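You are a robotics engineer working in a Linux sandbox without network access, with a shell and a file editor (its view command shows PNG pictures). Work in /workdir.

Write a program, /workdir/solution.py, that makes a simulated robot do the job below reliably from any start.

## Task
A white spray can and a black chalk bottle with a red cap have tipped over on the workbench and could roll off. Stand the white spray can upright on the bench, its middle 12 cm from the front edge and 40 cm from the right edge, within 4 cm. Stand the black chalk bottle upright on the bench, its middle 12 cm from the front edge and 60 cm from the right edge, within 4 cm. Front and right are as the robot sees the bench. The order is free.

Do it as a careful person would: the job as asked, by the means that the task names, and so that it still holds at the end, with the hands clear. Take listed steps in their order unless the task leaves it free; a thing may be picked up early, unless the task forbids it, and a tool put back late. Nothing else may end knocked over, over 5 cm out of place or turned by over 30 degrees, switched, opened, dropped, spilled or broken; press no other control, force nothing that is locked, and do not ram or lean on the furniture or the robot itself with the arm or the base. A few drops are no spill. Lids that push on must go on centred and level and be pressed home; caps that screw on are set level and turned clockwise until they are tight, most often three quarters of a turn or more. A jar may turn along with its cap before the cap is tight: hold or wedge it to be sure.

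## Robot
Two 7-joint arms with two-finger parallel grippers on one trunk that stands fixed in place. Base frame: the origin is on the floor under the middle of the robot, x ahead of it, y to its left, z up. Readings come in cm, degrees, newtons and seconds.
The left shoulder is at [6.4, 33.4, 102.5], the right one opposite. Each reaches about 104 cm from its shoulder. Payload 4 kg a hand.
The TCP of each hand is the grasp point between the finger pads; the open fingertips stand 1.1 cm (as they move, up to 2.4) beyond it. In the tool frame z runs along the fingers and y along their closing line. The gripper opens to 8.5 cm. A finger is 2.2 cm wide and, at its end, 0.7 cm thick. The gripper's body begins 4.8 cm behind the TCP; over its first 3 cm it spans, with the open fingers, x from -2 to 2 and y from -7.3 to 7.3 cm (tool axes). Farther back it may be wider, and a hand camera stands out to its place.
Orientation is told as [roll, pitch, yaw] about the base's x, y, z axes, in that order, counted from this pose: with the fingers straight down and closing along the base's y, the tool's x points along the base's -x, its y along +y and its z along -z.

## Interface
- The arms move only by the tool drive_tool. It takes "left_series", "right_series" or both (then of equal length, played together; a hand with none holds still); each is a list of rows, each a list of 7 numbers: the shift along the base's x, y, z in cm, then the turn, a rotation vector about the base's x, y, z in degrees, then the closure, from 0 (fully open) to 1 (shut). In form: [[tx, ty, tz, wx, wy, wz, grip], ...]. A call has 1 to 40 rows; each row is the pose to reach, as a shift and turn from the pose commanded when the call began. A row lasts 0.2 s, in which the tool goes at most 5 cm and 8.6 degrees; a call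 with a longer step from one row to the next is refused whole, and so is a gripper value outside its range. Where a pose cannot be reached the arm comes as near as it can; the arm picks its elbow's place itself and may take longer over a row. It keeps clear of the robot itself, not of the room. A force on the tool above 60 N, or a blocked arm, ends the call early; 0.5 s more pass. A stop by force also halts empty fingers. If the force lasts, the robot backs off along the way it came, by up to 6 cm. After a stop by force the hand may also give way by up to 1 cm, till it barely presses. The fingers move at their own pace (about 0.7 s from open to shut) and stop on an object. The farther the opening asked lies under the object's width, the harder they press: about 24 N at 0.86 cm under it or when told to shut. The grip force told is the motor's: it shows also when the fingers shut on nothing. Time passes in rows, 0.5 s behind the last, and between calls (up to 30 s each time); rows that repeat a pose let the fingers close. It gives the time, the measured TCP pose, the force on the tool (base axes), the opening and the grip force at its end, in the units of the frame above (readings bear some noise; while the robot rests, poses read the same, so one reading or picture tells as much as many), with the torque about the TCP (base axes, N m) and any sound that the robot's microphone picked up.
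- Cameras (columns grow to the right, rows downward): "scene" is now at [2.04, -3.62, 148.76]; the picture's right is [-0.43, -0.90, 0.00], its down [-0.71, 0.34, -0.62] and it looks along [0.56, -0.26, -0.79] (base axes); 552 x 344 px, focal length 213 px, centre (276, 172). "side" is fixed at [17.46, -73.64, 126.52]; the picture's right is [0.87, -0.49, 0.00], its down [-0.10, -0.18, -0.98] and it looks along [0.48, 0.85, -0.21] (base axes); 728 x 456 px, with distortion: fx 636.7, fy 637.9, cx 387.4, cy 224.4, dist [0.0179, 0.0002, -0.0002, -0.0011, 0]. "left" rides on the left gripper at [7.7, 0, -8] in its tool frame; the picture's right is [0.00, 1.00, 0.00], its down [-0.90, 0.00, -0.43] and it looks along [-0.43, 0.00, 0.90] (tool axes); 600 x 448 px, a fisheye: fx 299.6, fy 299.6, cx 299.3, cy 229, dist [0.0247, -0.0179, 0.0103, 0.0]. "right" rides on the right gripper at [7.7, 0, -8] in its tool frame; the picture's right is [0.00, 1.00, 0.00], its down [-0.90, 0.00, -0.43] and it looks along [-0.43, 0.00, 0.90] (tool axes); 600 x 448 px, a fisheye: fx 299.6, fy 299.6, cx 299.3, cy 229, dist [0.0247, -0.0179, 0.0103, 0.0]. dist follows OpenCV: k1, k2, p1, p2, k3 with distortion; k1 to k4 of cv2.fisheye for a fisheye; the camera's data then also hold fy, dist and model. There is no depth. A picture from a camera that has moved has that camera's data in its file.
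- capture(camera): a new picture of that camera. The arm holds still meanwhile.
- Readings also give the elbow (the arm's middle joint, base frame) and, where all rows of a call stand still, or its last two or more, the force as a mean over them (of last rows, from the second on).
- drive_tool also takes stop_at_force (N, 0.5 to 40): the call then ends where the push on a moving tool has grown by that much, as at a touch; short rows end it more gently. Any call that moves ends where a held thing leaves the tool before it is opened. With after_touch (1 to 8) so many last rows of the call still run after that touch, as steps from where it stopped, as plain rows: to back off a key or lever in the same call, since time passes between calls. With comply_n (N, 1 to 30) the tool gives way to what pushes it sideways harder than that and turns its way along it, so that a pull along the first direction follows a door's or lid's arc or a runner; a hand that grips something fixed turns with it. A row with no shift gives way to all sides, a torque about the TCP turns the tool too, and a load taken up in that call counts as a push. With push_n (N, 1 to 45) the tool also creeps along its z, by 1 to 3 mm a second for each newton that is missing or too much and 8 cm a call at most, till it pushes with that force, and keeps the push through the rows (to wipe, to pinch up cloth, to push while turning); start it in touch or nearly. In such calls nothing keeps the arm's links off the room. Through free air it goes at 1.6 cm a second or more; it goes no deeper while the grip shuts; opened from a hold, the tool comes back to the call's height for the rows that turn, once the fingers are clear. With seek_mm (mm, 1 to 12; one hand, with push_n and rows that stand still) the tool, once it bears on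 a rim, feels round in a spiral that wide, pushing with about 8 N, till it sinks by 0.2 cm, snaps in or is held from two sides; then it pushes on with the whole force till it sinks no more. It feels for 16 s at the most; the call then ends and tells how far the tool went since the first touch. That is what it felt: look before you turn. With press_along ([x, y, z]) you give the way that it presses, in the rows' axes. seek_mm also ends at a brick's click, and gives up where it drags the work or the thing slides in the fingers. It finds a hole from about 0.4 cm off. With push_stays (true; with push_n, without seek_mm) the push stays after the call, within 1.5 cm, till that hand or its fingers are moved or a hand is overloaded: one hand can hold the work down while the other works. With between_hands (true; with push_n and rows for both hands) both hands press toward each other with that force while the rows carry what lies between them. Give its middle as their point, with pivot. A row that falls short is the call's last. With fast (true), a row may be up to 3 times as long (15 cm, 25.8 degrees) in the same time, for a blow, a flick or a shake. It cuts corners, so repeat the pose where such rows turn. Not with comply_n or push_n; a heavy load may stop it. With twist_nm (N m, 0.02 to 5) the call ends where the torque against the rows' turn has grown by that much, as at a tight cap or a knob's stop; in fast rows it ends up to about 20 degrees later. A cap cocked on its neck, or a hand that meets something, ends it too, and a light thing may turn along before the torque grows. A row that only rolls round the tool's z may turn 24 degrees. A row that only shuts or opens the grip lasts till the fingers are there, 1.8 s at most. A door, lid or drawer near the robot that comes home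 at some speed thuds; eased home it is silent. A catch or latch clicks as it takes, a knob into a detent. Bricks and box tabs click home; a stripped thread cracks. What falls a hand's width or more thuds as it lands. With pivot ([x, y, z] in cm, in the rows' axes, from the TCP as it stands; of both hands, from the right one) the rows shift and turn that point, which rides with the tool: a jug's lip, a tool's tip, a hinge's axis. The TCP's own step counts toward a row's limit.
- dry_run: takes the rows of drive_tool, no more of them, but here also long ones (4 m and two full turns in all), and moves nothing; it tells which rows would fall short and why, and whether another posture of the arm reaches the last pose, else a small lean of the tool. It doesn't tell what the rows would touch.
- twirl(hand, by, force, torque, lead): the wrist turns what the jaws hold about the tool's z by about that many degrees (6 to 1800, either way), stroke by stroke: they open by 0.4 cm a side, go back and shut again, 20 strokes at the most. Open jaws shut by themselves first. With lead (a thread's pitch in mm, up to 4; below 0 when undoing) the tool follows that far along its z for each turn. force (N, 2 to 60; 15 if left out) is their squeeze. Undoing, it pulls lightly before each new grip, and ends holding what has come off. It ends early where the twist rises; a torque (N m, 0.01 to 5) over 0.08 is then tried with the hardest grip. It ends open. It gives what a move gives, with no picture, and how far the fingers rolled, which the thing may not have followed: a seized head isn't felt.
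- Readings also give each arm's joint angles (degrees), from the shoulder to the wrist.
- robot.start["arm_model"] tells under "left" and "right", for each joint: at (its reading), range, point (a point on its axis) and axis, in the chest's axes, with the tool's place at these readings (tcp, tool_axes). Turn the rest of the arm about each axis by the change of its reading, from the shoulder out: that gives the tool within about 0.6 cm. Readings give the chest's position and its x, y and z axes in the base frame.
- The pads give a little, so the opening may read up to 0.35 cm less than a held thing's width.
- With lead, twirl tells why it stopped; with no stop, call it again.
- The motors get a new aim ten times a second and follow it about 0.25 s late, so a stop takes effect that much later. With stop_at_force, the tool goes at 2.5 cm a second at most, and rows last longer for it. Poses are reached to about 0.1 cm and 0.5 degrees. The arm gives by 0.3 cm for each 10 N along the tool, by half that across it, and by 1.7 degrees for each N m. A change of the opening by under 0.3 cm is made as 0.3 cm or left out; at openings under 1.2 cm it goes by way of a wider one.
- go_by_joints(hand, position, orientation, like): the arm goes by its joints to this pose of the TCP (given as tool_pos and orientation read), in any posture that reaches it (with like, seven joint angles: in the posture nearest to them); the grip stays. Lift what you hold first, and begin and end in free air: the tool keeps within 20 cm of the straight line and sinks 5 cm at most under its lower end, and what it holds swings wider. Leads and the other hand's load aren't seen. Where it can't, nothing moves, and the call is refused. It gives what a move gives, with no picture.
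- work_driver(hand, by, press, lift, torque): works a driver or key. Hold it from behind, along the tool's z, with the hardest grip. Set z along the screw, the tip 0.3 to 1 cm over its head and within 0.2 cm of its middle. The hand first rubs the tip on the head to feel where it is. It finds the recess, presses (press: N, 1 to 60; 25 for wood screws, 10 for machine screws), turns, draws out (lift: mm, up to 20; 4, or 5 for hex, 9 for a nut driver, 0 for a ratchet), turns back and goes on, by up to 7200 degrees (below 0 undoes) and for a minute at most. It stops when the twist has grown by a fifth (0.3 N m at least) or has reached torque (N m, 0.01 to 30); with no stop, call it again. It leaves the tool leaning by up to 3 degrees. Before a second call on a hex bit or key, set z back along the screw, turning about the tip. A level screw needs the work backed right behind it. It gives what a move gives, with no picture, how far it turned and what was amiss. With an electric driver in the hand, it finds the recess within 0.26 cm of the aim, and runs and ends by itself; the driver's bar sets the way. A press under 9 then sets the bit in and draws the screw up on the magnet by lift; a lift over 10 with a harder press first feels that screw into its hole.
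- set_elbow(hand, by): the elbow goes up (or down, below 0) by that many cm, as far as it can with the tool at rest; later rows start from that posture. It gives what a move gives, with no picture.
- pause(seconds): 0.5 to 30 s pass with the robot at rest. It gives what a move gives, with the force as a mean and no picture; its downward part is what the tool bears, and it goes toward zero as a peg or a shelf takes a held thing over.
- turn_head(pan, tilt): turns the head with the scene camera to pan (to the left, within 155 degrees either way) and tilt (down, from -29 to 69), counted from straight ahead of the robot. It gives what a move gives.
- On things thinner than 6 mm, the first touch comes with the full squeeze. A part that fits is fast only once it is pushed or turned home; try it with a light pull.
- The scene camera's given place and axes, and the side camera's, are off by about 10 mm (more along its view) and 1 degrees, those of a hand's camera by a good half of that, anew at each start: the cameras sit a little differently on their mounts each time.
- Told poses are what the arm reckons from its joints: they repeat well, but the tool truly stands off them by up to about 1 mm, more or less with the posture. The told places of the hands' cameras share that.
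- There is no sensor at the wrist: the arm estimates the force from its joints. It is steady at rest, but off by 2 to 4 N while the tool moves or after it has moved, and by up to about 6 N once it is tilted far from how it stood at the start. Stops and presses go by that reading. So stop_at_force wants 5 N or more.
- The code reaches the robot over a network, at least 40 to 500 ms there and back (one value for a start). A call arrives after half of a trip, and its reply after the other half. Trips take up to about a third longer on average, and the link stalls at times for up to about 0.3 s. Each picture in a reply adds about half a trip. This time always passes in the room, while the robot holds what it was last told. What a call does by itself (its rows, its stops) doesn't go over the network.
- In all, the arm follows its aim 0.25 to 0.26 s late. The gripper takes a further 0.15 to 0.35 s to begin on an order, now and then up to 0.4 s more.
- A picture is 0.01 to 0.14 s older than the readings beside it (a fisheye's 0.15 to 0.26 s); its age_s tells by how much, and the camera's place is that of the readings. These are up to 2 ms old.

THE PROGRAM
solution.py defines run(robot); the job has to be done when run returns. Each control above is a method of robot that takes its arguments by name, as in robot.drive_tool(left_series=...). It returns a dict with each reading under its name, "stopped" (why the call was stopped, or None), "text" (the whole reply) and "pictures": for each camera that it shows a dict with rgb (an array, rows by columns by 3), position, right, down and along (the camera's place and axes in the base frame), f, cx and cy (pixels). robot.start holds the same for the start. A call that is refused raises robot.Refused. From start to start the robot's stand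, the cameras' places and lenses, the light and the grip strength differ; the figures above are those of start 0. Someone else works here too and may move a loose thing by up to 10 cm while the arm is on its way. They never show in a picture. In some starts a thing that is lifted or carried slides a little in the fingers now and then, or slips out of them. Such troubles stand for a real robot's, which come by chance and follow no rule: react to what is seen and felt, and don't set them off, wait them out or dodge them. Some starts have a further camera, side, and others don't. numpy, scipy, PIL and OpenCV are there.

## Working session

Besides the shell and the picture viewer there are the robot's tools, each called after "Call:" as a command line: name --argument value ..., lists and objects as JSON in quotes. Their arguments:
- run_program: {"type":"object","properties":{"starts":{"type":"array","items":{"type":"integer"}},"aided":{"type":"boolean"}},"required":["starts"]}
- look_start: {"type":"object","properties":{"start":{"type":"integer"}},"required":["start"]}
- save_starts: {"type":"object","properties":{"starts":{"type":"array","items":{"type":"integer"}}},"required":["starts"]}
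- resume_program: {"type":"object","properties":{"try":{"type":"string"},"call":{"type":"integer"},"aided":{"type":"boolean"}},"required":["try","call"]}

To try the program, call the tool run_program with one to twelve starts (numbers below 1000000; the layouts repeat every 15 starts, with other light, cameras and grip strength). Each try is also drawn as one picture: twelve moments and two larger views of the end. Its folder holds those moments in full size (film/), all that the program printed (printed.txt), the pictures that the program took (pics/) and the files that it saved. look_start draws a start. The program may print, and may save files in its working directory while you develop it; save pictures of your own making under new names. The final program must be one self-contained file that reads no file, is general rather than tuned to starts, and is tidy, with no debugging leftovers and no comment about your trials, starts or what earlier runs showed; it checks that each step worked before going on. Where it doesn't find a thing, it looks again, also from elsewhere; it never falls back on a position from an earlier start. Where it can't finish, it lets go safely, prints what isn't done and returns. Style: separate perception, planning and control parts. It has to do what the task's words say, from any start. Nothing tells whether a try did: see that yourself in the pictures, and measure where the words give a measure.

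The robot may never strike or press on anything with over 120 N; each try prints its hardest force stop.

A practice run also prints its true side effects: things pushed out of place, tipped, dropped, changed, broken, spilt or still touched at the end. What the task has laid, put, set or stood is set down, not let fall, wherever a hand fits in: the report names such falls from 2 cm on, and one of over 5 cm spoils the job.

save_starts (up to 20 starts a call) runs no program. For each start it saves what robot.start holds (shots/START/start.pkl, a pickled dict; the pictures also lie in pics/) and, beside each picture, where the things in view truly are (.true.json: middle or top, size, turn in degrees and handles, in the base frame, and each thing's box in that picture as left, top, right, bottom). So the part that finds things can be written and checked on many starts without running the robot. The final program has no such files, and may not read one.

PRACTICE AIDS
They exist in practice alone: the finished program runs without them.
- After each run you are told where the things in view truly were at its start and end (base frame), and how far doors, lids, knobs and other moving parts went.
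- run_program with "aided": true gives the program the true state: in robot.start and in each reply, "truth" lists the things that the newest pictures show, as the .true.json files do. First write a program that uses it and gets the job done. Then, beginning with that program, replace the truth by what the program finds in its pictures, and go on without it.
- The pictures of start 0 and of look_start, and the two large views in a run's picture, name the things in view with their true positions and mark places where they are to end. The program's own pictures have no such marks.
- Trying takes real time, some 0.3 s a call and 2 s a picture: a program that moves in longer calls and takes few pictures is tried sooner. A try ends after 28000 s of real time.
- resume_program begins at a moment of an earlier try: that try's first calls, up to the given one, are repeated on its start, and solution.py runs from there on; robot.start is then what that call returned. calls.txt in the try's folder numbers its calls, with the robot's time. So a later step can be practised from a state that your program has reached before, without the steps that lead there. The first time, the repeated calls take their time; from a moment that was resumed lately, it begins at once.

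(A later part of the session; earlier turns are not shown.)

```bash
cd /workdir && for r in 008_start8 009_start8 009_start9 009_start10 011_start8 011_start10 011_start3; do echo == $r; grep -E "inhand|gripped|left the tool|try" runs/$r/notes.txt | grep -v "carried" | sed -E 's/ +/ /g; s/\[ /[/g; s/ \]/]/g; s/(can|bottle) \[[^]]*\] \[[^]]*\] err \[[^]]*\] [0-9.]+deg/\1/; s/stopped in row ([0-9]+).*/OUT row \1/; s/endz.*tgt/tgt/' | cut -c1-120; done
```

```text
== 008_start8
101s v14 try left c2.1 t30 phi-0 cam-1 s11.5 b0.3 o8.4 tgt[59. -25. 101.][0. 0. 1.] True
114s v16 gripped 6.03 can inhand [0.5 -0. 0.5] [0.3 -29.9]
126s v17 held 0.48 slid 2.7 5.96 can inhand [0.8 0.1 0.6] [-0.1 -22.2]
131s v18 held 0.85 slid 1.92 5.96 can inhand [0.8 0.1 0.6] [-0.1 -22.2]
133s v19 held 0.91 slid 0.19 5.96 can inhand [0.8 0. 0.6] [-0.2 -22.]
138s v20 held 0.91 slid 0.17 5.96 can inhand [0.9 0.1 0.6] [-0.2 -21.9]
184s v28 try left c9.2 t-8 phi-21 cam1 s2.8 b1.1 o7.3 tgt[60. -5. 90.][-0.9 -0.5 0.] False
184s v28 try left c9.2 t-8 phi-21 cam-1 s2.8 b1.1 o7.3 tgt[60. -5. 90.][-0.9 -0.5 0.] False
184s v28 try left c9.3 t-8 phi-21 cam-1 s3.4 b1.1 o7.3 tgt[60. -5. 90.][-0.9 -0.5 0.] False
184s v28 try left c13.8 t-8 phi-21 cam1 s2.8 b1.1 o7.3 tgt[60. -5. 90.][1. -0. 0.] False
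184s v28 try left c13.8 t-8 phi-21 cam1 s2.8 b1.1 o7.3 tgt[60. -5. 90.][1. -0. 0.] False
184s v28 try left c13.9 t-8 phi-21 cam1 s2.8 b1.1 o7.3 tgt[60. -5. 90.][1. -0. 0.] False
212s v31 try left c11.4 t-15 phi-21 cam-1 s3.4 b1.1 o7.3 tgt[60. -5. 90.][-0.9 -0.5 0.] False
212s v31 try left c11.4 t-15 phi-21 cam1 s3.4 b1.1 o7.3 tgt[60. -5. 90.][-0.9 -0.5 0.] True
212s v31 try left c12.4 t-15 phi-21 cam1 s3.4 b1.1 o7.3 tgt[60. -5. 90.][0.9 0.5 0.] True
212s v31 try left c12.4 t-15 phi-21 cam1 s3.4 b1.1 o7.3 tgt[60. -5. 90.][0.9 0.5 0.] True
212s v31 try left c12.5 t-15 phi-21 cam1 s2.8 b1.1 o7.3 tgt[60. -5. 90.][-0.9 -0.5 0.] True
212s v31 try left c13.0 t-15 phi-21 cam1 s3.4 b1.1 o7.3 tgt[60. -5. 90.][0.9 0.5 0.] True
212s v31 try left c16.0 t-15 phi-21 cam1 s3.4 b1.1 o7.3 tgt[60. -5. 90.][1. -0. 0.] True
212s v31 try left c16.0 t-15 phi-21 cam1 s3.4 b1.1 o7.3 tgt[60. -5. 90.][1. -0. 0.] True
212s v31 try left c16.1 t-15 phi-21 cam1 s3.4 b1.1 o7.3 tgt[60. -5. 90.][1. -0. 0.] True
241s v34 try left c12.3 t-15 phi-21 cam-1 s2.8 b1.1 o7.3 tgt[60. -5. 90.][-0.9 -0.5 0.] True
241s v34 try left c12.3 t-15 phi-21 cam1 s2.8 b1.1 o7.3 tgt[60. -5. 90.][-0.9 -0.5 0.] True
241s v34 try left c13.1 t-15 phi-21 cam1 s2.8 b1.1 o7.3 tgt[60. -5. 90.][0.9 0.5 0.] True
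241s v34 try left c13.2 t-15 phi-21 cam1 s2.8 b1.1 o7.3 tgt[60. -5. 90.][0.9 0.5 0.] True
241s v34 try left c13.5 t-15 phi-21 cam1 s3.4 b1.1 o7.3 tgt[60. -5. 90.][-0.9 -0.5 0.] True
241s v34 try left c13.6 t-15 phi-21 cam1 s2.8 b1.1 o7.3 tgt[60. -5. 90.][0.9 0.5 0.] True
241s v34 try left c16.8 t-15 phi-21 cam1 s2.8 b1.1 o7.3 tgt[60. -5. 90.][1. -0. 0.] True
241s v34 try left c16.8 t-15 phi-21 cam1 s2.8 b1.1 o7.3 tgt[60. -5. 90.][1. -0. 0.] True
241s v34 try left c16.9 t-15 phi-21 cam1 s2.8 b1.1 o7.3 tgt[60. -5. 90.][1. -0. 0.] True
270s v37 try left c14.3 t-15 phi-21 cam-1 s3.4 b1.1 o7.3 tgt[60. -5. 90.][-0.9 -0.5 0.] False
270s v37 try left c14.3 t-15 phi-21 cam1 s3.4 b1.1 o7.3 tgt[60. -5. 90.][-0.9 -0.5 0.] True
270s v37 try left c14.6 t-8 phi-21 cam1 s3.4 b1.1 o7.3 tgt[60. -5. 90.][-0.9 -0.5 0.] False
270s v37 try left c15.2 t-15 phi-21 cam1 s3.4 b1.1 o7.3 tgt[60. -5. 90.][0.9 0.5 0.] True
270s v37 try left c15.3 t-15 phi-21 cam1 s3.4 b1.1 o7.3 tgt[60. -5. 90.][0.9 0.5 0.] True
270s v37 try left c15.6 t-8 phi-21 cam1 s3.4 b1.1 o7.3 tgt[60. -5. 90.][0.9 0.5 0.] False
270s v37 try left c18.9 t-15 phi-21 cam1 s3.4 b1.1 o7.3 tgt[60. -5. 90.][1. -0. 0.] True
270s v37 try left c18.9 t-15 phi-21 cam1 s3.4 b1.1 o7.3 tgt[60. -5. 90.][1. -0. 0.] True
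270s v37 try left c19.0 t-15 phi-21 cam1 s3.4 b1.1 o7.3 tgt[60. -5. 90.][1. -0. 0.] True
300s v40 try left c16.9 t-15 phi-21 cam1 s3.4 b1.1 o7.3 tgt[60. -5. 90.][-0.9 -0.5 0.] True
300s v40 try left c16.9 t-15 phi-21 cam-1 s3.4 b1.1 o7.3 tgt[60. -5. 90.][-0.9 -0.5 0.] False
300s v40 try left c17.7 t-15 phi-21 cam-1 s2.8 b1.1 o7.3 tgt[60. -5. 90.][-0.9 -0.5 0.] True
300s v40 try left c17.8 t-15 phi-21 cam1 s3.4 b1.1 o7.3 tgt[60. -5. 90.][0.9 0.5 0.] True
300s v40 try left c17.9 t-15 phi-21 cam1 s3.4 b1.1 o7.3 tgt[60. -5. 90.][0.9 0.5 0.] True
300s v40 try left c18.4 t-15 phi-21 cam1 s3.4 b1.1 o7.3 tgt[60. -5. 90.][0.9 0.5 0.] True
300s v40 try left c21.5 t-15 phi-21 cam1 s3.4 b1.1 o7.3 tgt[60. -5. 90.][1. -0. 0.] True
300s v40 try left c21.5 t-15 phi-21 cam1 s3.4 b1.1 o7.3 tgt[60. -5. 90.][1. -0. 0.] True
300s v40 try left c21.5 t-15 phi-21 cam1 s3.4 b1.1 o7.3 tgt[60. -5. 90.][1. -0. 0.] True
332s v43 try left c17.2 t-15 phi-21 cam-1 s3.4 b1.1 o7.3 tgt[60. -5. 90.][-0.9 -0.5 0.] False
332s v43 try left c17.2 t-15 phi-21 cam1 s3.4 b1.1 o7.3 tgt[60. -5. 90.][-0.9 -0.5 0.] True
332s v43 try left c17.7 t-15 phi-21 cam1 s2.8 b1.1 o7.3 tgt[60. -5. 90.][-0.9 -0.5 0.] True
332s v43 try left c21.8 t-15 phi-21 cam1 s3.4 b1.1 o7.3 tgt[60. -5. 90.][1. -0. 0.] True
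332s v43 try left c21.8 t-15 phi-21 cam1 s3.4 b1.1 o7.3 tgt[60. -5. 90.][1. -0. 0.] True
332s v43 try left c21.9 t-15 phi-21 cam1 s3.4 b1.1 o7.3 tgt[60. -5. 90.][1. -0. 0.] True
360s v46 try left c13.8 t-15 phi-21 cam-1 s3.4 b1.1 o7.3 tgt[60. -5. 90.][-0.9 -0.5 0.] False
360s v46 try left c13.8 t-15 phi-21 cam1 s3.4 b1.1 o7.3 tgt[60. -5. 90.][-0.9 -0.5 0.] True
360s v46 try left c14.6 t-7 phi-21 cam-1 s2.8 b1.1 o7.3 tgt[60. -5. 90.][-0.9 -0.5 0.] False
360s v46 try left c14.7 t-15 phi-21 cam1 s3.4 b1.1 o7.3 tgt[60. -5. 90.][0.9 0.5 0.] True
360s v46 try left c14.8 t-15 phi-21 cam1 s3.4 b1.1 o7.3 tgt[60. -5. 90.][0.9 0.5 0.] True
360s v46 try left c15.3 t-15 phi-21 cam1 s3.4 b1.1 o7.3 tgt[60. -5. 90.][0.9 0.5 0.] True
360s v46 try left c18.4 t-15 phi-21 cam1 s3.4 b1.1 o7.3 tgt[60. -5. 90.][1. -0. 0.] True
360s v46 try left c18.4 t-15 phi-21 cam1 s3.4 b1.1 o7.3 tgt[60. -5. 90.][1. -0. 0.] True
360s v46 try left c18.5 t-15 phi-21 cam1 s3.4 b1.1 o7.3 tgt[60. -5. 90.][1. -0. 0.] True
390s v49 try left c12.5 t-15 phi-21 cam1 s2.8 b1.1 o7.3 tgt[60. -5. 90.][-0.9 -0.5 0.] True
390s v49 try left c12.5 t-15 phi-21 cam-1 s2.8 b1.1 o7.3 tgt[60. -5. 90.][-0.9 -0.5 0.] True
390s v49 try left c13.3 t-15 phi-21 cam1 s2.8 b1.1 o7.3 tgt[60. -5. 90.][0.9 0.5 0.] True
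390s v49 try left c13.3 t-15 phi-21 cam1 s2.8 b1.1 o7.3 tgt[60. -5. 90.][0.9 0.5 0.] True
390s v49 try left c13.4 t-15 phi-21 cam-1 s3.4 b1.1 o7.3 tgt[60. -5. 90.][-0.9 -0.5 0.] True
390s v49 try left c13.8 t-15 phi-21 cam1 s2.8 b1.1 o7.3 tgt[60. -5. 90.][0.9 0.5 0.] True
390s v49 try left c16.9 t-15 phi-21 cam1 s2.8 b1.1 o7.3 tgt[60. -5. 90.][1. -0. 0.] True
390s v49 try left c17.0 t-15 phi-21 cam1 s2.8 b1.1 o7.3 tgt[60. -5. 90.][1. -0. 0.] True
390s v49 try left c17.0 t-15 phi-21 cam1 s2.8 b1.1 o7.3 tgt[60. -5. 90.][1. -0. 0.] True
419s v52 try left c16.9 t-15 phi-21 cam-1 s3.4 b1.1 o7.3 tgt[60. -5. 90.][-0.9 -0.5 0.] True
419s v52 try left c16.9 t-15 phi-21 cam1 s3.4 b1.1 o7.3 tgt[60. -5. 90.][-0.9 -0.5 0.] True
419s v52 try left c17.8 t-15 phi-21 cam1 s3.4 b1.1 o7.3 tgt[60. -5. 90.][0.9 0.5 0.] True
419s v52 try left c17.9 t-15 phi-21 cam1 s3.4 b1.1 o7.3 tgt[60. -5. 90.][0.9 0.5 0.] True
419s v52 try left c18.0 t-15 phi-21 cam-1 s2.8 b1.1 o7.3 tgt[60. -5. 90.][-0.9 -0.5 0.] True
419s v52 try left c18.4 t-15 phi-21 cam1 s3.4 b1.1 o7.3 tgt[60. -5. 90.][0.9 0.5 0.] True
419s v52 try left c21.5 t-15 phi-21 cam1 s3.4 b1.1 o7.3 tgt[60. -5. 90.][1. -0. 0.] True
419s v52 try left c21.5 t-15 phi-21 cam1 s3.4 b1.1 o7.3 tgt[60. -5. 90.][1. -0. 0.] True
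419s v52 try left c21.5 t-15 phi-21 cam1 s3.4 b1.1 o7.3 tgt[60. -5. 90.][1. -0. 0.] True
447s v55 try left c17.4 t-15 phi-21 cam1 s3.4 b1.1 o7.3 tgt[60. -5. 90.][-0.9 -0.5 0.] True
447s v55 try left c17.4 t-15 phi-21 cam-1 s3.4 b1.1 o7.3 tgt[60. -5. 90.][-0.9 -0.5 0.] False
447s v55 try left c18.0 t-15 phi-21 cam1 s2.8 b1.1 o7.3 tgt[60. -5. 90.][-0.9 -0.5 0.] True
447s v55 try left c18.3 t-15 phi-21 cam1 s3.4 b1.1 o7.3 tgt[60. -5. 90.][0.9 0.5 0.] True
447s v55 try left c18.3 t-15 phi-21 cam1 s3.4 b1.1 o7.3 tgt[60. -5. 90.][0.9 0.5 0.] True
447s v55 try left c18.8 t-15 phi-21 cam1 s2.8 b1.1 o7.3 tgt[60. -5. 90.][0.9 0.5 0.] True
447s v55 try left c21.9 t-15 phi-21 cam1 s3.4 b1.1 o7.3 tgt[60. -5. 90.][1. -0. 0.] True
447s v55 try left c22.0 t-15 phi-21 cam1 s3.4 b1.1 o7.3 tgt[60. -5. 90.][1. -0. 0.] True
447s v55 try left c22.0 t-15 phi-21 cam1 s3.4 b1.1 o7.3 tgt[60. -5. 90.][1. -0. 0.] True
== 009_start8
98s v14 try left c2.1 t30 phi-0 cam-1 s11.5 b0.3 o8.4 tgt[59. -25. 101.][0. 0. 1.] True
113s v16 confirm 0.65 0.47 can inhand [0.5 0. 0.6] [0.4 -30.1]
116s v16 gripped 6.07
129s v17 held 0.92 slid 0.95 5.99 can inhand [0.2 0. 1.5] [0.2 -30.1]
133s v18 held 0.92 slid 0.15 5.99 can inhand [0.2 0. 1.6] [0.1 -30.1]
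200s v27 try left c8.4 t-7 phi-21 cam1 s2.8 b1.1 o7.3 tgt[60. -5. 91.][0.9 -0.5 0.] True
230s v29 confirm 0.83 0.42 bottle inhand [1.2 -0.2 1.3] [-1.2 8.]
233s v29 gripped 4.96
241s v30 held 0.86 slid 1.16 4.92 bottle inhand [0.8 0. 1.3] [0.1 15.6]
243s v31 held 0.85 slid 0.14 4.92 bottle inhand [0.9 0.1 1.3] [-1.2 15.9]
248s v32 held 0.74 slid 0.83 4.92 bottle inhand [0.9 -0. 1.3] [0.4 15.8]
282s v37 try right c2.0 t30 phi-7 cam1 s4.6 b0.7 o7.3 tgt[59. -5. 94.][0. 0. 1.] False
282s v37 try right c2.1 t30 phi-7 cam1 s4.6 b0.7 o7.3 tgt[59. -5. 94.][0. 0. 1.] False
282s v37 try right c2.1 t30 phi-7 cam1 s4.6 b0.7 o7.3 tgt[59. -5. 94.][0. 0. 1.] False
282s v37 try right c2.2 t30 phi-7 cam1 s4.6 b1.1 o7.3 tgt[59. -5. 94.][0. 0. 1.] False
282s v37 try right c2.2 t30 phi-7 cam1 s4.6 b0.7 o7.3 tgt[59. -5. 94.][0. 0. 1.] False
282s v37 try right c2.3 t30 phi-7 cam1 s4.0 b0.7 o7.3 tgt[59. -5. 94.][0. 0. 1.] False
282s v37 try right c2.3 t30 phi-7 cam1 s4.6 b1.1 o7.3 tgt[59. -5. 94.][0. 0. 1.] False
282s v37 try right c2.3 t30 phi-7 cam1 s4.6 b1.1 o7.3 tgt[59. -5. 94.][0. 0. 1.] False
282s v37 try right c2.4 t30 phi-7 cam1 s4.0 b0.7 o7.3 tgt[59. -5. 94.][0. 0. 1.] False
282s v37 try right c2.4 t30 phi-7 cam1 s4.0 b0.7 o7.3 tgt[59. -5. 94.][0. 0. 1.] False
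282s v37 try right c2.4 t30 phi-7 cam1 s4.6 b1.1 o7.3 tgt[59. -5. 94.][0. 0. 1.] False
282s v37 try right c2.5 t30 phi-7 cam1 s4.0 b1.1 o7.3 tgt[59. -5. 94.][0. 0. 1.] False
313s v42 try right c2.0 t30 phi-7 cam1 s4.6 b0.7 o7.3 tgt[59. -5. 94.][0. 0. 1.] False
313s v42 try right c2.1 t30 phi-7 cam1 s4.6 b0.7 o7.3 tgt[59. -5. 94.][0. 0. 1.] False
313s v42 try right c2.1 t30 phi-7 cam1 s4.6 b0.7 o7.3 tgt[59. -5. 94.][0. 0. 1.] False
313s v42 try right c2.1 t30 phi-7 cam1 s4.0 b0.7 o7.3 tgt[59. -5. 94.][0. 0. 1.] False
313s v42 try right c2.2 t30 phi-7 cam1 s4.6 b0.7 o7.3 tgt[59. -5. 94.][0. 0. 1.] False
313s v42 try right c2.2 t30 phi-7 cam1 s4.6 b1.1 o7.3 tgt[59. -5. 94.][0. 0. 1.] False
313s v42 try right c2.2 t30 phi-7 cam1 s4.0 b0.7 o7.3 tgt[59. -5. 94.][0. 0. 1.] False
313s v42 try right c2.2 t30 phi-7 cam1 s4.0 b0.7 o7.3 tgt[59. -5. 94.][0. 0. 1.] False
313s v42 try right c2.3 t30 phi-7 cam1 s4.6 b1.1 o7.3 tgt[59. -5. 94.][0. 0. 1.] False
313s v42 try right c2.3 t30 phi-7 cam1 s4.6 b1.1 o7.3 tgt[59. -5. 94.][0. 0. 1.] False
313s v42 try right c2.4 t30 phi-7 cam1 s4.0 b0.7 o7.3 tgt[59. -5. 94.][0. 0. 1.] False
313s v42 try right c2.4 t30 phi-7 cam1 s4.0 b1.1 o7.3 tgt[59. -5. 94.][0. 0. 1.] False
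342s v47 try right c1.9 t30 phi-7 cam1 s4.6 b0.7 o7.3 tgt[59. -5. 94.][0. 0. 1.] False
342s v47 try right c2.0 t30 phi-7 cam1 s4.6 b0.7 o7.3 tgt[59. -5. 94.][0. 0. 1.] False
342s v47 try right c2.0 t30 phi-7 cam1 s4.6 b0.7 o7.3 tgt[59. -5. 94.][0. 0. 1.] False
342s v47 try right c2.1 t30 phi-7 cam1 s4.0 b0.7 o7.3 tgt[59. -5. 94.][0. 0. 1.] False
342s v47 try right c2.1 t30 phi-7 cam1 s4.6 b0.7 o7.3 tgt[59. -5. 94.][0. 0. 1.] False
342s v47 try right c2.2 t30 phi-7 cam1 s4.0 b0.7 o7.3 tgt[59. -5. 94.][0. 0. 1.] False
342s v47 try right c2.2 t30 phi-7 cam1 s4.0 b0.7 o7.3 tgt[59. -5. 94.][0. 0. 1.] False
342s v47 try right c2.2 t30 phi-7 cam1 s4.6 b1.1 o7.3 tgt[59. -5. 94.][0. 0. 1.] False
342s v47 try right c2.3 t30 phi-7 cam1 s5.2 b0.7 o7.3 tgt[59. -5. 94.][0. 0. 1.] False
342s v47 try right c2.3 t30 phi-7 cam1 s4.0 b0.7 o7.3 tgt[59. -5. 94.][0. 0. 1.] False
342s v47 try right c2.3 t30 phi-7 cam1 s4.6 b1.1 o7.3 tgt[59. -5. 94.][0. 0. 1.] False
342s v47 try right c2.3 t30 phi-7 cam1 s4.6 b1.1 o7.3 tgt[59. -5. 94.][0. 0. 1.] False
371s v52 try right c1.9 t30 phi-7 cam1 s4.6 b0.7 o7.3 tgt[59. -5. 94.][0. 0. 1.] False
371s v52 try right c2.0 t30 phi-7 cam1 s4.6 b0.7 o7.3 tgt[59. -5. 94.][0. 0. 1.] False
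371s v52 try right c2.0 t30 phi-7 cam1 s4.6 b0.7 o7.3 tgt[59. -5. 94.][0. 0. 1.] False
371s v52 try right c2.1 t30 phi-7 cam1 s4.0 b0.7 o7.3 tgt[59. -5. 94.][0. 0. 1.] False
371s v52 try right c2.1 t30 phi-7 cam1 s4.6 b0.7 o7.3 tgt[59. -5. 94.][0. 0. 1.] False
371s v52 try right c2.2 t30 phi-7 cam1 s4.0 b0.7 o7.3 tgt[59. -5. 94.][0. 0. 1.] False
371s v52 try right c2.2 t30 phi-7 cam1 s4.0 b0.7 o7.3 tgt[59. -5. 94.][0. 0. 1.] False
371s v52 try right c2.3 t30 phi-7 cam1 s5.2 b0.7 o7.3 tgt[59. -5. 94.][0. 0. 1.] False
371s v52 try right c2.3 t30 phi-7 cam1 s4.0 b0.7 o7.3 tgt[59. -5. 94.][0. 0. 1.] False
371s v52 try right c2.4 t30 phi-7 cam1 s5.2 b0.7 o7.3 tgt[59. -5. 94.][0. 0. 1.] False
371s v52 try right c2.4 t30 phi-7 cam1 s5.2 b0.7 o7.3 tgt[59. -5. 94.][0. 0. 1.] False
371s v52 try right c2.4 t30 phi-7 cam1 s4.0 b1.1 o7.3 tgt[59. -5. 94.][0. 0. 1.] False
399s v57 try right c1.9 t30 phi-7 cam1 s4.6 b0.7 o7.3 tgt[59. -5. 94.][0. 0. 1.] False
399s v57 try right c2.0 t30 phi-7 cam1 s4.6 b0.7 o7.3 tgt[59. -5. 94.][0. 0. 1.] False
399s v57 try right c2.0 t30 phi-7 cam1 s4.6 b0.7 o7.3 tgt[59. -5. 94.][0. 0. 1.] False
399s v57 try right c2.1 t30 phi-7 cam1 s4.6 b0.7 o7.3 tgt[59. -5. 94.][0. 0. 1.] False
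399s v57 try right c2.1 t30 phi-7 cam1 s4.0 b0.7 o7.3 tgt[59. -5. 94.][0. 0. 1.] False
399s v57 try right c2.2 t30 phi-7 cam1 s4.0 b0.7 o7.3 tgt[59. -5. 94.][0. 0. 1.] False
399s v57 try right c2.2 t30 phi-7 cam1 s4.0 b0.7 o7.3 tgt[59. -5. 94.][0. 0. 1.] False
399s v57 try right c2.2 t30 phi-7 cam1 s5.2 b0.7 o7.3 tgt[59. -5. 94.][0. 0. 1.] False
399s v57 try right c2.3 t30 phi-7 cam1 s4.0 b0.7 o7.3 tgt[59. -5. 94.][0. 0. 1.] False
399s v57 try right c2.3 t30 phi-7 cam1 s5.2 b0.7 o7.3 tgt[59. -5. 94.][0. 0. 1.] False
399s v57 try right c2.3 t30 phi-7 cam1 s5.2 b0.7 o7.3 tgt[59. -5. 94.][0. 0. 1.] False
399s v57 try right c2.4 t30 phi-7 cam1 s5.2 b0.7 o7.3 tgt[59. -5. 94.][0. 0. 1.] False
463s v71 try right c2.0 t30 phi-7 cam1 s4.6 b0.7 o7.3 tgt[59. -5. 94.][0. 0. 1.] False
463s v71 try right c2.1 t30 phi-7 cam1 s4.6 b0.7 o7.3 tgt[59. -5. 94.][0. 0. 1.] False
463s v71 try right c2.1 t30 phi-7 cam1 s4.6 b0.7 o7.3 tgt[59. -5. 94.][0. 0. 1.] False
463s v71 try right c2.1 t30 phi-7 cam1 s4.0 b0.7 o7.3 tgt[59. -5. 94.][0. 0. 1.] False
463s v71 try right c2.2 t30 phi-7 cam1 s4.6 b0.7 o7.3 tgt[59. -5. 94.][0. 0. 1.] False
463s v71 try right c2.2 t30 phi-7 cam1 s4.6 b1.1 o7.3 tgt[59. -5. 94.][0. 0. 1.] False
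463s v71 try right c2.2 t30 phi-7 cam1 s4.0 b0.7 o7.3 tgt[59. -5. 94.][0. 0. 1.] False
463s v71 try right c2.2 t30 phi-7 cam1 s4.0 b0.7 o7.3 tgt[59. -5. 94.][0. 0. 1.] False
463s v71 try right c2.3 t30 phi-7 cam1 s4.6 b1.1 o7.3 tgt[59. -5. 94.][0. 0. 1.] False
463s v71 try right c2.3 t30 phi-7 cam1 s4.6 b1.1 o7.3 tgt[59. -5. 94.][0. 0. 1.] False
463s v71 try right c2.4 t30 phi-7 cam1 s4.0 b0.7 o7.3 tgt[59. -5. 94.][0. 0. 1.] False
463s v71 try right c2.4 t30 phi-7 cam1 s4.0 b1.1 o7.3 tgt[59. -5. 94.][0. 0. 1.] False
< truncated lines 176-235 >
649s v106 try right c1.9 t30 phi-7 cam1 s4.6 b0.7 o7.3 tgt[59. -5. 94.][0. 0. 1.] False
649s v106 try right c2.0 t30 phi-7 cam1 s4.6 b0.7 o7.3 tgt[59. -5. 94.][0. 0. 1.] False
649s v106 try right c2.0 t30 phi-7 cam1 s4.6 b0.7 o7.3 tgt[59. -5. 94.][0. 0. 1.] False
649s v106 try right c2.1 t30 phi-7 cam1 s4.0 b0.7 o7.3 tgt[59. -5. 94.][0. 0. 1.] False
649s v106 try right c2.1 t30 phi-7 cam1 s4.6 b0.7 o7.3 tgt[59. -5. 94.][0. 0. 1.] False
649s v106 try right c2.2 t30 phi-7 cam1 s4.0 b0.7 o7.3 tgt[59. -5. 94.][0. 0. 1.] False
649s v106 try right c2.2 t30 phi-7 cam1 s4.0 b0.7 o7.3 tgt[59. -5. 94.][0. 0. 1.] False
649s v106 try right c2.2 t30 phi-7 cam1 s4.6 b1.1 o7.3 tgt[59. -5. 94.][0. 0. 1.] False
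649s v106 try right c2.3 t30 phi-7 cam1 s4.6 b1.1 o7.3 tgt[59. -5. 94.][0. 0. 1.] False
649s v106 try right c2.3 t30 phi-7 cam1 s4.6 b1.1 o7.3 tgt[59. -5. 94.][0. 0. 1.] False
649s v106 try right c2.3 t30 phi-7 cam1 s4.0 b0.7 o7.3 tgt[59. -5. 94.][0. 0. 1.] False
649s v106 try right c2.4 t30 phi-7 cam1 s4.0 b1.1 o7.3 tgt[59. -5. 94.][0. 0. 1.] False
677s v111 try right c1.9 t30 phi-7 cam1 s4.6 b0.7 o7.3 tgt[59. -5. 94.][0. 0. 1.] False
677s v111 try right c2.0 t30 phi-7 cam1 s4.6 b0.7 o7.3 tgt[59. -5. 94.][0. 0. 1.] False
677s v111 try right c2.0 t30 phi-7 cam1 s4.6 b0.7 o7.3 tgt[59. -5. 94.][0. 0. 1.] False
677s v111 try right c2.1 t30 phi-7 cam1 s4.0 b0.7 o7.3 tgt[59. -5. 94.][0. 0. 1.] False
677s v111 try right c2.1 t30 phi-7 cam1 s4.6 b0.7 o7.3 tgt[59. -5. 94.][0. 0. 1.] False
677s v111 try right c2.2 t30 phi-7 cam1 s4.0 b0.7 o7.3 tgt[59. -5. 94.][0. 0. 1.] False
677s v111 try right c2.2 t30 phi-7 cam1 s4.0 b0.7 o7.3 tgt[59. -5. 94.][0. 0. 1.] False
677s v111 try right c2.2 t30 phi-7 cam1 s4.6 b1.1 o7.3 tgt[59. -5. 94.][0. 0. 1.] False
677s v111 try right c2.3 t30 phi-7 cam1 s5.2 b0.7 o7.3 tgt[59. -5. 94.][0. 0. 1.] False
677s v111 try right c2.3 t30 phi-7 cam1 s4.0 b0.7 o7.3 tgt[59. -5. 94.][0. 0. 1.] False
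677s v111 try right c2.3 t30 phi-7 cam1 s4.6 b1.1 o7.3 tgt[59. -5. 94.][0. 0. 1.] False
677s v111 try right c2.3 t30 phi-7 cam1 s4.6 b1.1 o7.3 tgt[59. -5. 94.][0. 0. 1.] False
705s v116 try right c2.0 t30 phi-7 cam1 s4.6 b0.7 o7.3 tgt[59. -5. 94.][0. 0. 1.] False
705s v116 try right c2.1 t30 phi-7 cam1 s4.6 b0.7 o7.3 tgt[59. -5. 94.][0. 0. 1.] False
705s v116 try right c2.1 t30 phi-7 cam1 s4.6 b0.7 o7.3 tgt[59. -5. 94.][0. 0. 1.] False
705s v116 try right c2.2 t30 phi-7 cam1 s4.0 b0.7 o7.3 tgt[59. -5. 94.][0. 0. 1.] False
705s v116 try right c2.3 t30 phi-7 cam1 s4.6 b0.7 o7.3 tgt[59. -5. 94.][0. 0. 1.] False
705s v116 try right c2.3 t30 phi-7 cam1 s4.6 b1.1 o7.3 tgt[59. -5. 94.][0. 0. 1.] False
705s v116 try right c2.3 t30 phi-7 cam1 s4.0 b0.7 o7.3 tgt[59. -5. 94.][0. 0. 1.] False
705s v116 try right c2.3 t30 phi-7 cam1 s4.0 b0.7 o7.3 tgt[59. -5. 94.][0. 0. 1.] False
705s v116 try right c2.3 t30 phi-7 cam1 s4.6 b1.1 o7.3 tgt[59. -5. 94.][0. 0. 1.] False
705s v116 try right c2.4 t30 phi-7 cam1 s4.6 b1.1 o7.3 tgt[59. -5. 94.][0. 0. 1.] False
705s v116 try right c2.4 t30 phi-7 cam1 s4.0 b1.1 o7.3 tgt[59. -5. 94.][0. 0. 1.] False
705s v116 try right c2.5 t30 phi-7 cam1 s4.0 b0.7 o7.3 tgt[59. -5. 94.][0. 0. 1.] False
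733s v121 try right c1.9 t30 phi-7 cam1 s4.6 b0.7 o7.3 tgt[59. -5. 94.][0. 0. 1.] False
733s v121 try right c2.0 t30 phi-7 cam1 s4.6 b0.7 o7.3 tgt[59. -5. 94.][0. 0. 1.] False
733s v121 try right c2.0 t30 phi-7 cam1 s4.6 b0.7 o7.3 tgt[59. -5. 94.][0. 0. 1.] False
733s v121 try right c2.1 t30 phi-7 cam1 s4.0 b0.7 o7.3 tgt[59. -5. 94.][0. 0. 1.] False
733s v121 try right c2.1 t30 phi-7 cam1 s4.6 b0.7 o7.3 tgt[59. -5. 94.][0. 0. 1.] False
733s v121 try right c2.2 t30 phi-7 cam1 s4.0 b0.7 o7.3 tgt[59. -5. 94.][0. 0. 1.] False
733s v121 try right c2.2 t30 phi-7 cam1 s4.0 b0.7 o7.3 tgt[59. -5. 94.][0. 0. 1.] False
733s v121 try right c2.3 t30 phi-7 cam1 s5.2 b0.7 o7.3 tgt[59. -5. 94.][0. 0. 1.] False
733s v121 try right c2.3 t30 phi-7 cam1 s4.0 b0.7 o7.3 tgt[59. -5. 94.][0. 0. 1.] False
733s v121 try right c2.4 t30 phi-7 cam1 s5.2 b0.7 o7.3 tgt[59. -5. 94.][0. 0. 1.] False
733s v121 try right c2.4 t30 phi-7 cam1 s5.2 b0.7 o7.3 tgt[59. -5. 94.][0. 0. 1.] False
733s v121 try right c2.5 t30 phi-7 cam1 s5.2 b0.7 o7.3 tgt[59. -5. 94.][0. 0. 1.] False
== 009_start9
104s v14 try left c2.1 t23 phi7 cam-1 s11.5 b0.3 o8.4 tgt[59. -20. 101.][0. 0. 1.] True
118s v16 confirm 0.65 0.3 can inhand [0.7 0.2 0.6] [0.4 -22.7]
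121s v16 gripped 6.16
133s v17 held 0.89 slid 3.67 6.16 can inhand [2.6 -0.1 2.9] [1.1 -24.]
136s v18 held 0.87 slid 3.02 6.04 can inhand [5.5 -0.1 4.] [1.7 -24.7]
139s v19 held 0.89 slid 0.27 6.04 can inhand [5.5 -0.1 4.] [0.4 -24.5]
206s v28 try left c8.6 t-7 phi-21 cam-1 s2.8 b1.1 o7.3 tgt[60. 0. 90.][-0.9 -0.5 0.] True
248s v30 confirm 0.63 0.5 bottle inhand [-1.2 0. 1.2] [1.4 8.]
251s v30 gripped 4.97
261s v31 held 0.88 slid 1.42 4.97 bottle inhand [-1.2 -0. 1.2] [0.9 7.9]
265s v32 held 0.87 slid 0.69 4.97 bottle inhand [-1.2 -0. 1.2] [0.2 7.5]
267s v33 held 0.85 slid 0.13 4.97 bottle inhand [-1.3 0. 1.1] [0.1 8.2]
272s v34 held 0.83 slid 0.25 4.97 bottle inhand [-1.3 -0. 1.2] [0.1 7.9]
309s v39 try left c1.9 t38 phi-7 cam1 s4.0 b0.7 o7.3 tgt[59. 0. 94.][0. 0. 1.] True
325s v41 confirm 0.77 0.4 bottle inhand [0.6 -0.1 0.3] [-1.3 -37.4]
328s v41 gripped 5.01
339s v42 held 0.74 slid 3.3 4.88 bottle inhand [-2.4 0.1 1.4] [-0.5 -40.3]
341s v43 held 0.81 slid 0.2 4.88 bottle inhand [-2.4 0.1 1.4] [-0.2 -41.1]
346s v44 held 0.8 slid 0.16 4.88 bottle inhand [-2.5 -0. 1.4] [-0.2 -41.1]
== 009_start10
101s v14 try left c2.1 t30 phi0 cam-1 s11.5 b0.3 o8.4 tgt[59. -25. 101.][0. 0. 1.] True
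116s v16 confirm 0.63 0.37 can inhand [0.4 -0. 0.5] [0.5 -29.9]
118s v16 gripped 6.08
121s v16 !! OUT row 5
151s v21 try left c2.1 t30 phi0 cam-1 s11.5 b0.3 o8.4 tgt[59. -25. 101.][0. 0. 1.] True
166s v23 confirm 0.64 0.42 can inhand [0.3 -0.1 0.5] [-0.7 -29.8]
169s v23 gripped 6.05
173s v23 !! OUT row 16
232s v33 try right c5.6 t0 phi21 cam1 s7.0 b0.7 o8.4 tgt[59. -25. 101.][0. 0. 1.] True
232s v33 try right c5.6 t0 phi21 cam1 s7.0 b0.7 o8.4 tgt[59. -25. 101.][0. 0. 1.] True
232s v33 try right c5.7 t0 phi21 cam1 s7.0 b0.7 o8.4 tgt[59. -25. 101.][0. 0. 1.] True
232s v33 try right c5.8 t0 phi21 cam1 s7.0 b0.7 o8.4 tgt[59. -25. 101.][0. 0. 1.] True
232s v33 try right c5.9 t0 phi21 cam1 s7.0 b1.1 o8.4 tgt[59. -25. 101.][0. 0. 1.] True
232s v33 try right c6.0 t0 phi21 cam1 s7.0 b1.1 o8.4 tgt[59. -25. 101.][0. 0. 1.] True
232s v33 try right c6.0 t0 phi21 cam1 s7.0 b1.1 o8.4 tgt[59. -25. 101.][0. 0. 1.] True
232s v33 try right c6.1 t0 phi21 cam1 s7.0 b1.1 o8.4 tgt[59. -25. 101.][0. 0. 1.] True
232s v33 try right c6.1 t0 phi21 cam1 s7.0 b0.3 o8.4 tgt[59. -25. 101.][0. 0. 1.] True
232s v33 try right c6.2 t0 phi21 cam1 s7.0 b0.3 o8.4 tgt[59. -25. 101.][0. 0. 1.] True
232s v33 try right c6.2 t0 phi21 cam1 s7.0 b0.3 o8.4 tgt[59. -25. 101.][0. 0. 1.] True
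232s v33 try right c6.3 t7 phi21 cam1 s7.0 b0.7 o8.4 tgt[59. -25. 101.][0. 0. 1.] True
249s v35 confirm 0.64 0.22 can inhand [3.8 -0.2 0.2] [0.3 -7.5]
251s v35 gripped 6.14
254s v35 !! OUT row 8
311s v45 try right c3.9 t-15 phi21 cam1 s13.7 b0.7 o8.4 tgt[59. -25. 101.][0. 0. 1.] True
311s v45 try right c3.9 t-15 phi21 cam1 s13.7 b0.7 o8.4 tgt[59. -25. 101.][0. 0. 1.] True
311s v45 try right c4.0 t-15 phi21 cam1 s13.7 b1.1 o8.4 tgt[59. -25. 101.][0. 0. 1.] True
311s v45 try right c4.0 t-15 phi21 cam1 s13.7 b0.7 o8.4 tgt[59. -25. 101.][0. 0. 1.] True
311s v45 try right c4.0 t-15 phi21 cam1 s13.7 b1.1 o8.4 tgt[59. -25. 101.][0. 0. 1.] True
311s v45 try right c4.1 t-15 phi21 cam1 s13.7 b1.1 o8.4 tgt[59. -25. 101.][0. 0. 1.] True
311s v45 try right c4.4 t-7 phi21 cam1 s11.5 b0.7 o8.4 tgt[59. -25. 101.][0. 0. 1.] True
311s v45 try right c4.5 t-7 phi21 cam1 s11.5 b0.7 o8.4 tgt[59. -25. 101.][0. 0. 1.] True
311s v45 try right c4.5 t-7 phi21 cam1 s11.5 b0.7 o8.4 tgt[59. -25. 101.][0. 0. 1.] True
311s v45 try right c4.8 t-7 phi21 cam1 s11.5 b1.1 o8.4 tgt[59. -25. 101.][0. 0. 1.] True
311s v45 try right c4.8 t-7 phi21 cam1 s11.5 b1.1 o8.4 tgt[59. -25. 101.][0. 0. 1.] True
311s v45 try right c4.8 t-7 phi21 cam1 s11.5 b1.1 o8.4 tgt[59. -25. 101.][0. 0. 1.] True
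340s v50 try right c3.8 t-15 phi21 cam1 s13.7 b0.7 o8.4 tgt[59. -25. 101.][0. 0. 1.] True
340s v50 try right c3.8 t-15 phi21 cam1 s13.7 b0.7 o8.4 tgt[59. -25. 101.][0. 0. 1.] True
340s v50 try right c3.9 t-15 phi21 cam1 s13.7 b1.1 o8.4 tgt[59. -25. 101.][0. 0. 1.] True
340s v50 try right c4.0 t-15 phi21 cam1 s13.7 b1.1 o8.4 tgt[59. -25. 101.][0. 0. 1.] True
340s v50 try right c4.3 t-7 phi21 cam1 s11.5 b0.7 o8.4 tgt[59. -25. 101.][0. 0. 1.] True
340s v50 try right c4.3 t-7 phi21 cam1 s11.5 b0.7 o8.4 tgt[59. -25. 101.][0. 0. 1.] True
340s v50 try right c4.4 t-15 phi21 cam1 s13.7 b0.7 o8.4 tgt[59. -25. 101.][0. 0. 1.] True
340s v50 try right c4.4 t-7 phi21 cam1 s11.5 b0.7 o8.4 tgt[59. -25. 101.][0. 0. 1.] True
340s v50 try right c4.5 t-15 phi21 cam1 s13.7 b1.1 o8.4 tgt[59. -25. 101.][0. 0. 1.] True
340s v50 try right c4.6 t-15 phi21 cam1 s13.7 b1.1 o8.4 tgt[59. -25. 101.][0. 0. 1.] True
340s v50 try right c4.7 t-7 phi21 cam1 s11.5 b1.1 o8.4 tgt[59. -25. 101.][0. 0. 1.] True
340s v50 try right c4.7 t-7 phi21 cam1 s11.5 b1.1 o8.4 tgt[59. -25. 101.][0. 0. 1.] True
366s v55 try right c3.8 t-15 phi21 cam1 s13.8 b0.7 o8.4 tgt[59. -25. 101.][0. 0. 1.] True
366s v55 try right c3.9 t-15 phi21 cam1 s13.8 b0.7 o8.4 tgt[59. -25. 101.][0. 0. 1.] True
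366s v55 try right c3.9 t-15 phi21 cam1 s13.8 b1.1 o8.4 tgt[59. -25. 101.][0. 0. 1.] True
366s v55 try right c3.9 t-15 phi21 cam1 s13.8 b1.1 o8.4 tgt[59. -25. 101.][0. 0. 1.] True
366s v55 try right c4.3 t-8 phi21 cam1 s11.5 b0.7 o8.4 tgt[59. -25. 101.][0. 0. 1.] True
366s v55 try right c4.4 t-8 phi21 cam1 s11.5 b0.7 o8.4 tgt[59. -25. 101.][0. 0. 1.] True
366s v55 try right c4.4 t-15 phi21 cam1 s13.8 b0.7 o8.4 tgt[59. -25. 101.][0. 0. 1.] True
366s v55 try right c4.4 t-8 phi21 cam1 s11.5 b0.7 o8.4 tgt[59. -25. 101.][0. 0. 1.] True
366s v55 try right c4.5 t-15 phi21 cam1 s13.8 b1.1 o8.4 tgt[59. -25. 101.][0. 0. 1.] True
366s v55 try right c4.6 t-15 phi21 cam1 s13.8 b0.7 o8.4 tgt[59. -25. 101.][0. 0. 1.] True
366s v55 try right c4.6 t-15 phi21 cam1 s13.8 b1.1 o8.4 tgt[59. -25. 101.][0. 0. 1.] True
366s v55 try right c4.7 t-8 phi21 cam1 s11.5 b1.1 o8.4 tgt[59. -25. 101.][0. 0. 1.] True
421s v65 try left c9.3 t-15 phi-21 cam1 s2.8 b1.1 o7.3 tgt[60. -5. 91.][-0.9 -0.5 0.] True
452s v67 confirm 0.89 0.17 bottle inhand [1. 0.1 1.4] [-1.3 16.1]
456s v67 gripped 4.96
466s v68 held 0.91 slid 0.43 4.96 bottle inhand [1.1 0. 1.4] [-1.5 16.7]
471s v69 held 0.86 slid 0.23 4.96 bottle inhand [1.1 -0. 1.5] [-0. 15.5]
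508s v74 try left c1.8 t45 phi0 cam-1 s4.6 b0.3 o7.3 tgt[59. -5. 94.][0. 0. 1.] True
524s v76 confirm 0.63 0.14 bottle inhand [0.1 0. 0.5] [0.5 -45.1]
527s v76 gripped 4.99
538s v77 held 0.64 slid 0.1 4.99 bottle inhand [0.1 -0. 0.6] [-0.1 -45.]
543s v78 held 0.72 slid 0.31 4.99 bottle inhand [0.1 0. 0.5] [0.1 -44.8]
598s v87 try right c5.8 t-8 phi21 cam1 s9.3 b1.1 o8.4 tgt[59. -25. 101.][0. 0. 1.] True
598s v87 try right c5.8 t-8 phi21 cam1 s9.3 b1.1 o8.4 tgt[59. -25. 101.][0. 0. 1.] True
598s v87 try right c5.9 t-8 phi21 cam1 s9.2 b0.7 o8.4 tgt[59. -25. 101.][0. 0. 1.] True
598s v87 try right c5.9 t-8 phi21 cam1 s9.3 b1.1 o8.4 tgt[59. -25. 101.][0. 0. 1.] True
598s v87 try right c6.0 t-8 phi21 cam1 s9.2 b0.7 o8.4 tgt[59. -25. 101.][0. 0. 1.] True
598s v87 try right c6.0 t-8 phi21 cam1 s9.2 b0.7 o8.4 tgt[59. -25. 101.][0. 0. 1.] True
598s v87 try right c7.1 t-0 phi21 cam1 s7.0 b0.7 o8.4 tgt[59. -25. 101.][0. 0. 1.] True
598s v87 try right c7.2 t-0 phi21 cam1 s9.2 b0.7 o8.4 tgt[59. -25. 101.][0. 0. 1.] True
611s v89 confirm 0.65 0.27 can inhand [1.5 -0.1 0.8] [0.7 0.5]
614s v89 gripped 6.14
625s v90 held 0.86 slid 0.93 6.02 can inhand [1.6 -0. 1.2] [1.4 1.4]
630s v91 held 0.89 slid 0.1 6.02 can inhand [1.6 -0. 1.2] [0.8 0.9]
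== 011_start8
99s v14 try right c3.3 t0 phi21 cam1 s11.5 b0.7 o8.4 tgt[59. -25. 101.][0. 0. 1.]
113s v16 confirm 0.92 0.12 can inhand [-0.8 0. 0.7] [-0.2 -0.4]
115s v16 gripped 6.07
128s v17 held 0.87 slid 0.29 5.96 can inhand [-0.6 0. 0.8] [-0.1 -0.2]
132s v18 held 0.89 slid 0.1 5.96 can inhand [-0.7 -0. 0.7] [-0. -0.2]
191s v27 try left c7.7 t-15 phi-21 cam1 s3.4 b1.1 o7.3 tgt[60. -5. 91.][-0.9 -0.5 0.]
228s v29 confirm 0.84 0.17 bottle inhand [0.4 0.1 1.4] [-1.7 15.5]
230s v29 gripped 4.92
239s v30 held 0.89 slid 0.16 4.92 bottle inhand [0.5 -0. 1.4] [0. 15.1]
243s v31 held 0.87 slid 0.21 4.92 bottle inhand [0.5 -0. 1.4] [-1. 15.2]
279s v36 try left c0.8 t45 phi-0 cam-1 s4.6 b0.3 o7.3 tgt[59. -5. 94.][0. 0. 1.]
296s v38 confirm 0.64 0.12 bottle inhand [0. -0. 0.5] [0.1 -45.]
298s v38 gripped 4.92
308s v39 held 0.7 slid 0.38 4.92 bottle inhand [-0.1 0.1 0.6] [-1.1 -44.8]
312s v40 held 0.69 slid 0.31 4.92 bottle inhand [-0.1 -0. 0.6] [-0.1 -45.]
== 011_start10
101s v14 try right c4.8 t7 phi21 cam1 s9.3 b0.7 o8.4 tgt[59. -25. 101.][0. 0. 1.]
115s v16 confirm 0.6 0.29 can inhand [1.8 0.1 0.4] [-0.2 -7.6]
118s v16 gripped 6.08
130s v17 held 0.9 slid 0.22 6.08 can inhand [1.7 -0. 0.3] [0.5 -6.8]
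134s v18 held 0.91 slid 0.07 6.08 can inhand [1.7 -0.1 0.4] [0.5 -6.8]
197s v27 try left c10.7 t-15 phi-21 cam1 s4.0 b1.1 o7.3 tgt[60. -5. 91.][-0.9 -0.5 0.]
240s v29 confirm 0.89 0.16 bottle inhand [-0.1 -0. 1.1] [-1.3 15.6]
243s v29 gripped 4.96
252s v30 held 0.9 slid 0.46 4.96 bottle inhand [-0.1 0. 1.1] [-2.5 16.4]
256s v31 held 0.86 slid 0.1 4.96 bottle inhand [-0.1 -0. 1.1] [-0.1 15.]
293s v36 try left c0.8 t45 phi-0 cam-1 s4.6 b0.3 o7.3 tgt[59. -5. 94.][0. 0. 1.]
310s v38 confirm 0.63 0.23 bottle inhand [0.2 -0. 0.5] [0.1 -45.]
313s v38 gripped 4.96
323s v39 held 0.71 slid 0.29 4.96 bottle inhand [0.2 -0. 0.6] [-0.1 -45.1]
327s v40 held 0.69 slid 0.06 4.96 bottle inhand [0.1 -0. 0.5] [-0.1 -45.1]
== 011_start3
103s v14 try right c2.0 t15 phi7 cam-1 s11.5 b0.3 o8.4 tgt[54. -30. 101.][0. 0. 1.]
118s v16 confirm 0.64 0.45 can inhand [0.4 0.1 0.3] [0.2 -14.8]
121s v16 gripped 6.16
132s v17 held 0.91 slid 0.32 6.16 can inhand [0.4 -0. 0.3] [1.4 -14.9]
136s v18 held 0.91 slid 0.11 6.16 can inhand [0.5 -0.1 0.4] [1.4 -14.9]
204s v27 try left c6.2 t-15 phi-21 cam1 s3.4 b1.1 o7.3 tgt[55. -10. 90.][-0.9 -0.5 0.]
241s v29 confirm 0.89 0.35 bottle inhand [0.3 0.1 1.1] [-1.9 15.5]
244s v29 gripped 4.93
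256s v30 held 0.88 slid 1.48 4.93 bottle inhand [0.5 0. 1.2] [-1.6 16.1]
260s v31 held 0.83 slid 0.2 4.93 bottle inhand [0.5 -0. 1.2] [-0.1 15.]
262s v32 held 0.89 slid 0.22 4.93 bottle inhand [0.5 0. 1.2] [-1.7 16.1]
266s v33 held 0.84 slid 0.29 4.93 bottle inhand [0.5 0. 1.2] [-0.8 15.1]
309s v38 try left c0.8 t45 phi-0 cam-1 s4.6 b0.3 o7.3 tgt[54. -10. 94.][0. 0. 1.]
329s v40 confirm 0.66 0.12 bottle inhand [0.1 -0.2 0.3] [1.4 -45.]
331s v40 gripped 4.95
341s v41 held 0.63 slid 1.12 4.95 bottle inhand [0.1 -0. 0.4] [-0.2 -45.]
343s v42 held 0.64 slid 0.46 4.95 bottle inhand [0. -0. 0.4] [-0.3 -44.5]
347s v43 held 0.64 slid 0.37 4.95 bottle inhand [0.1 0. 0.4] [-0.5 -44.6]
```

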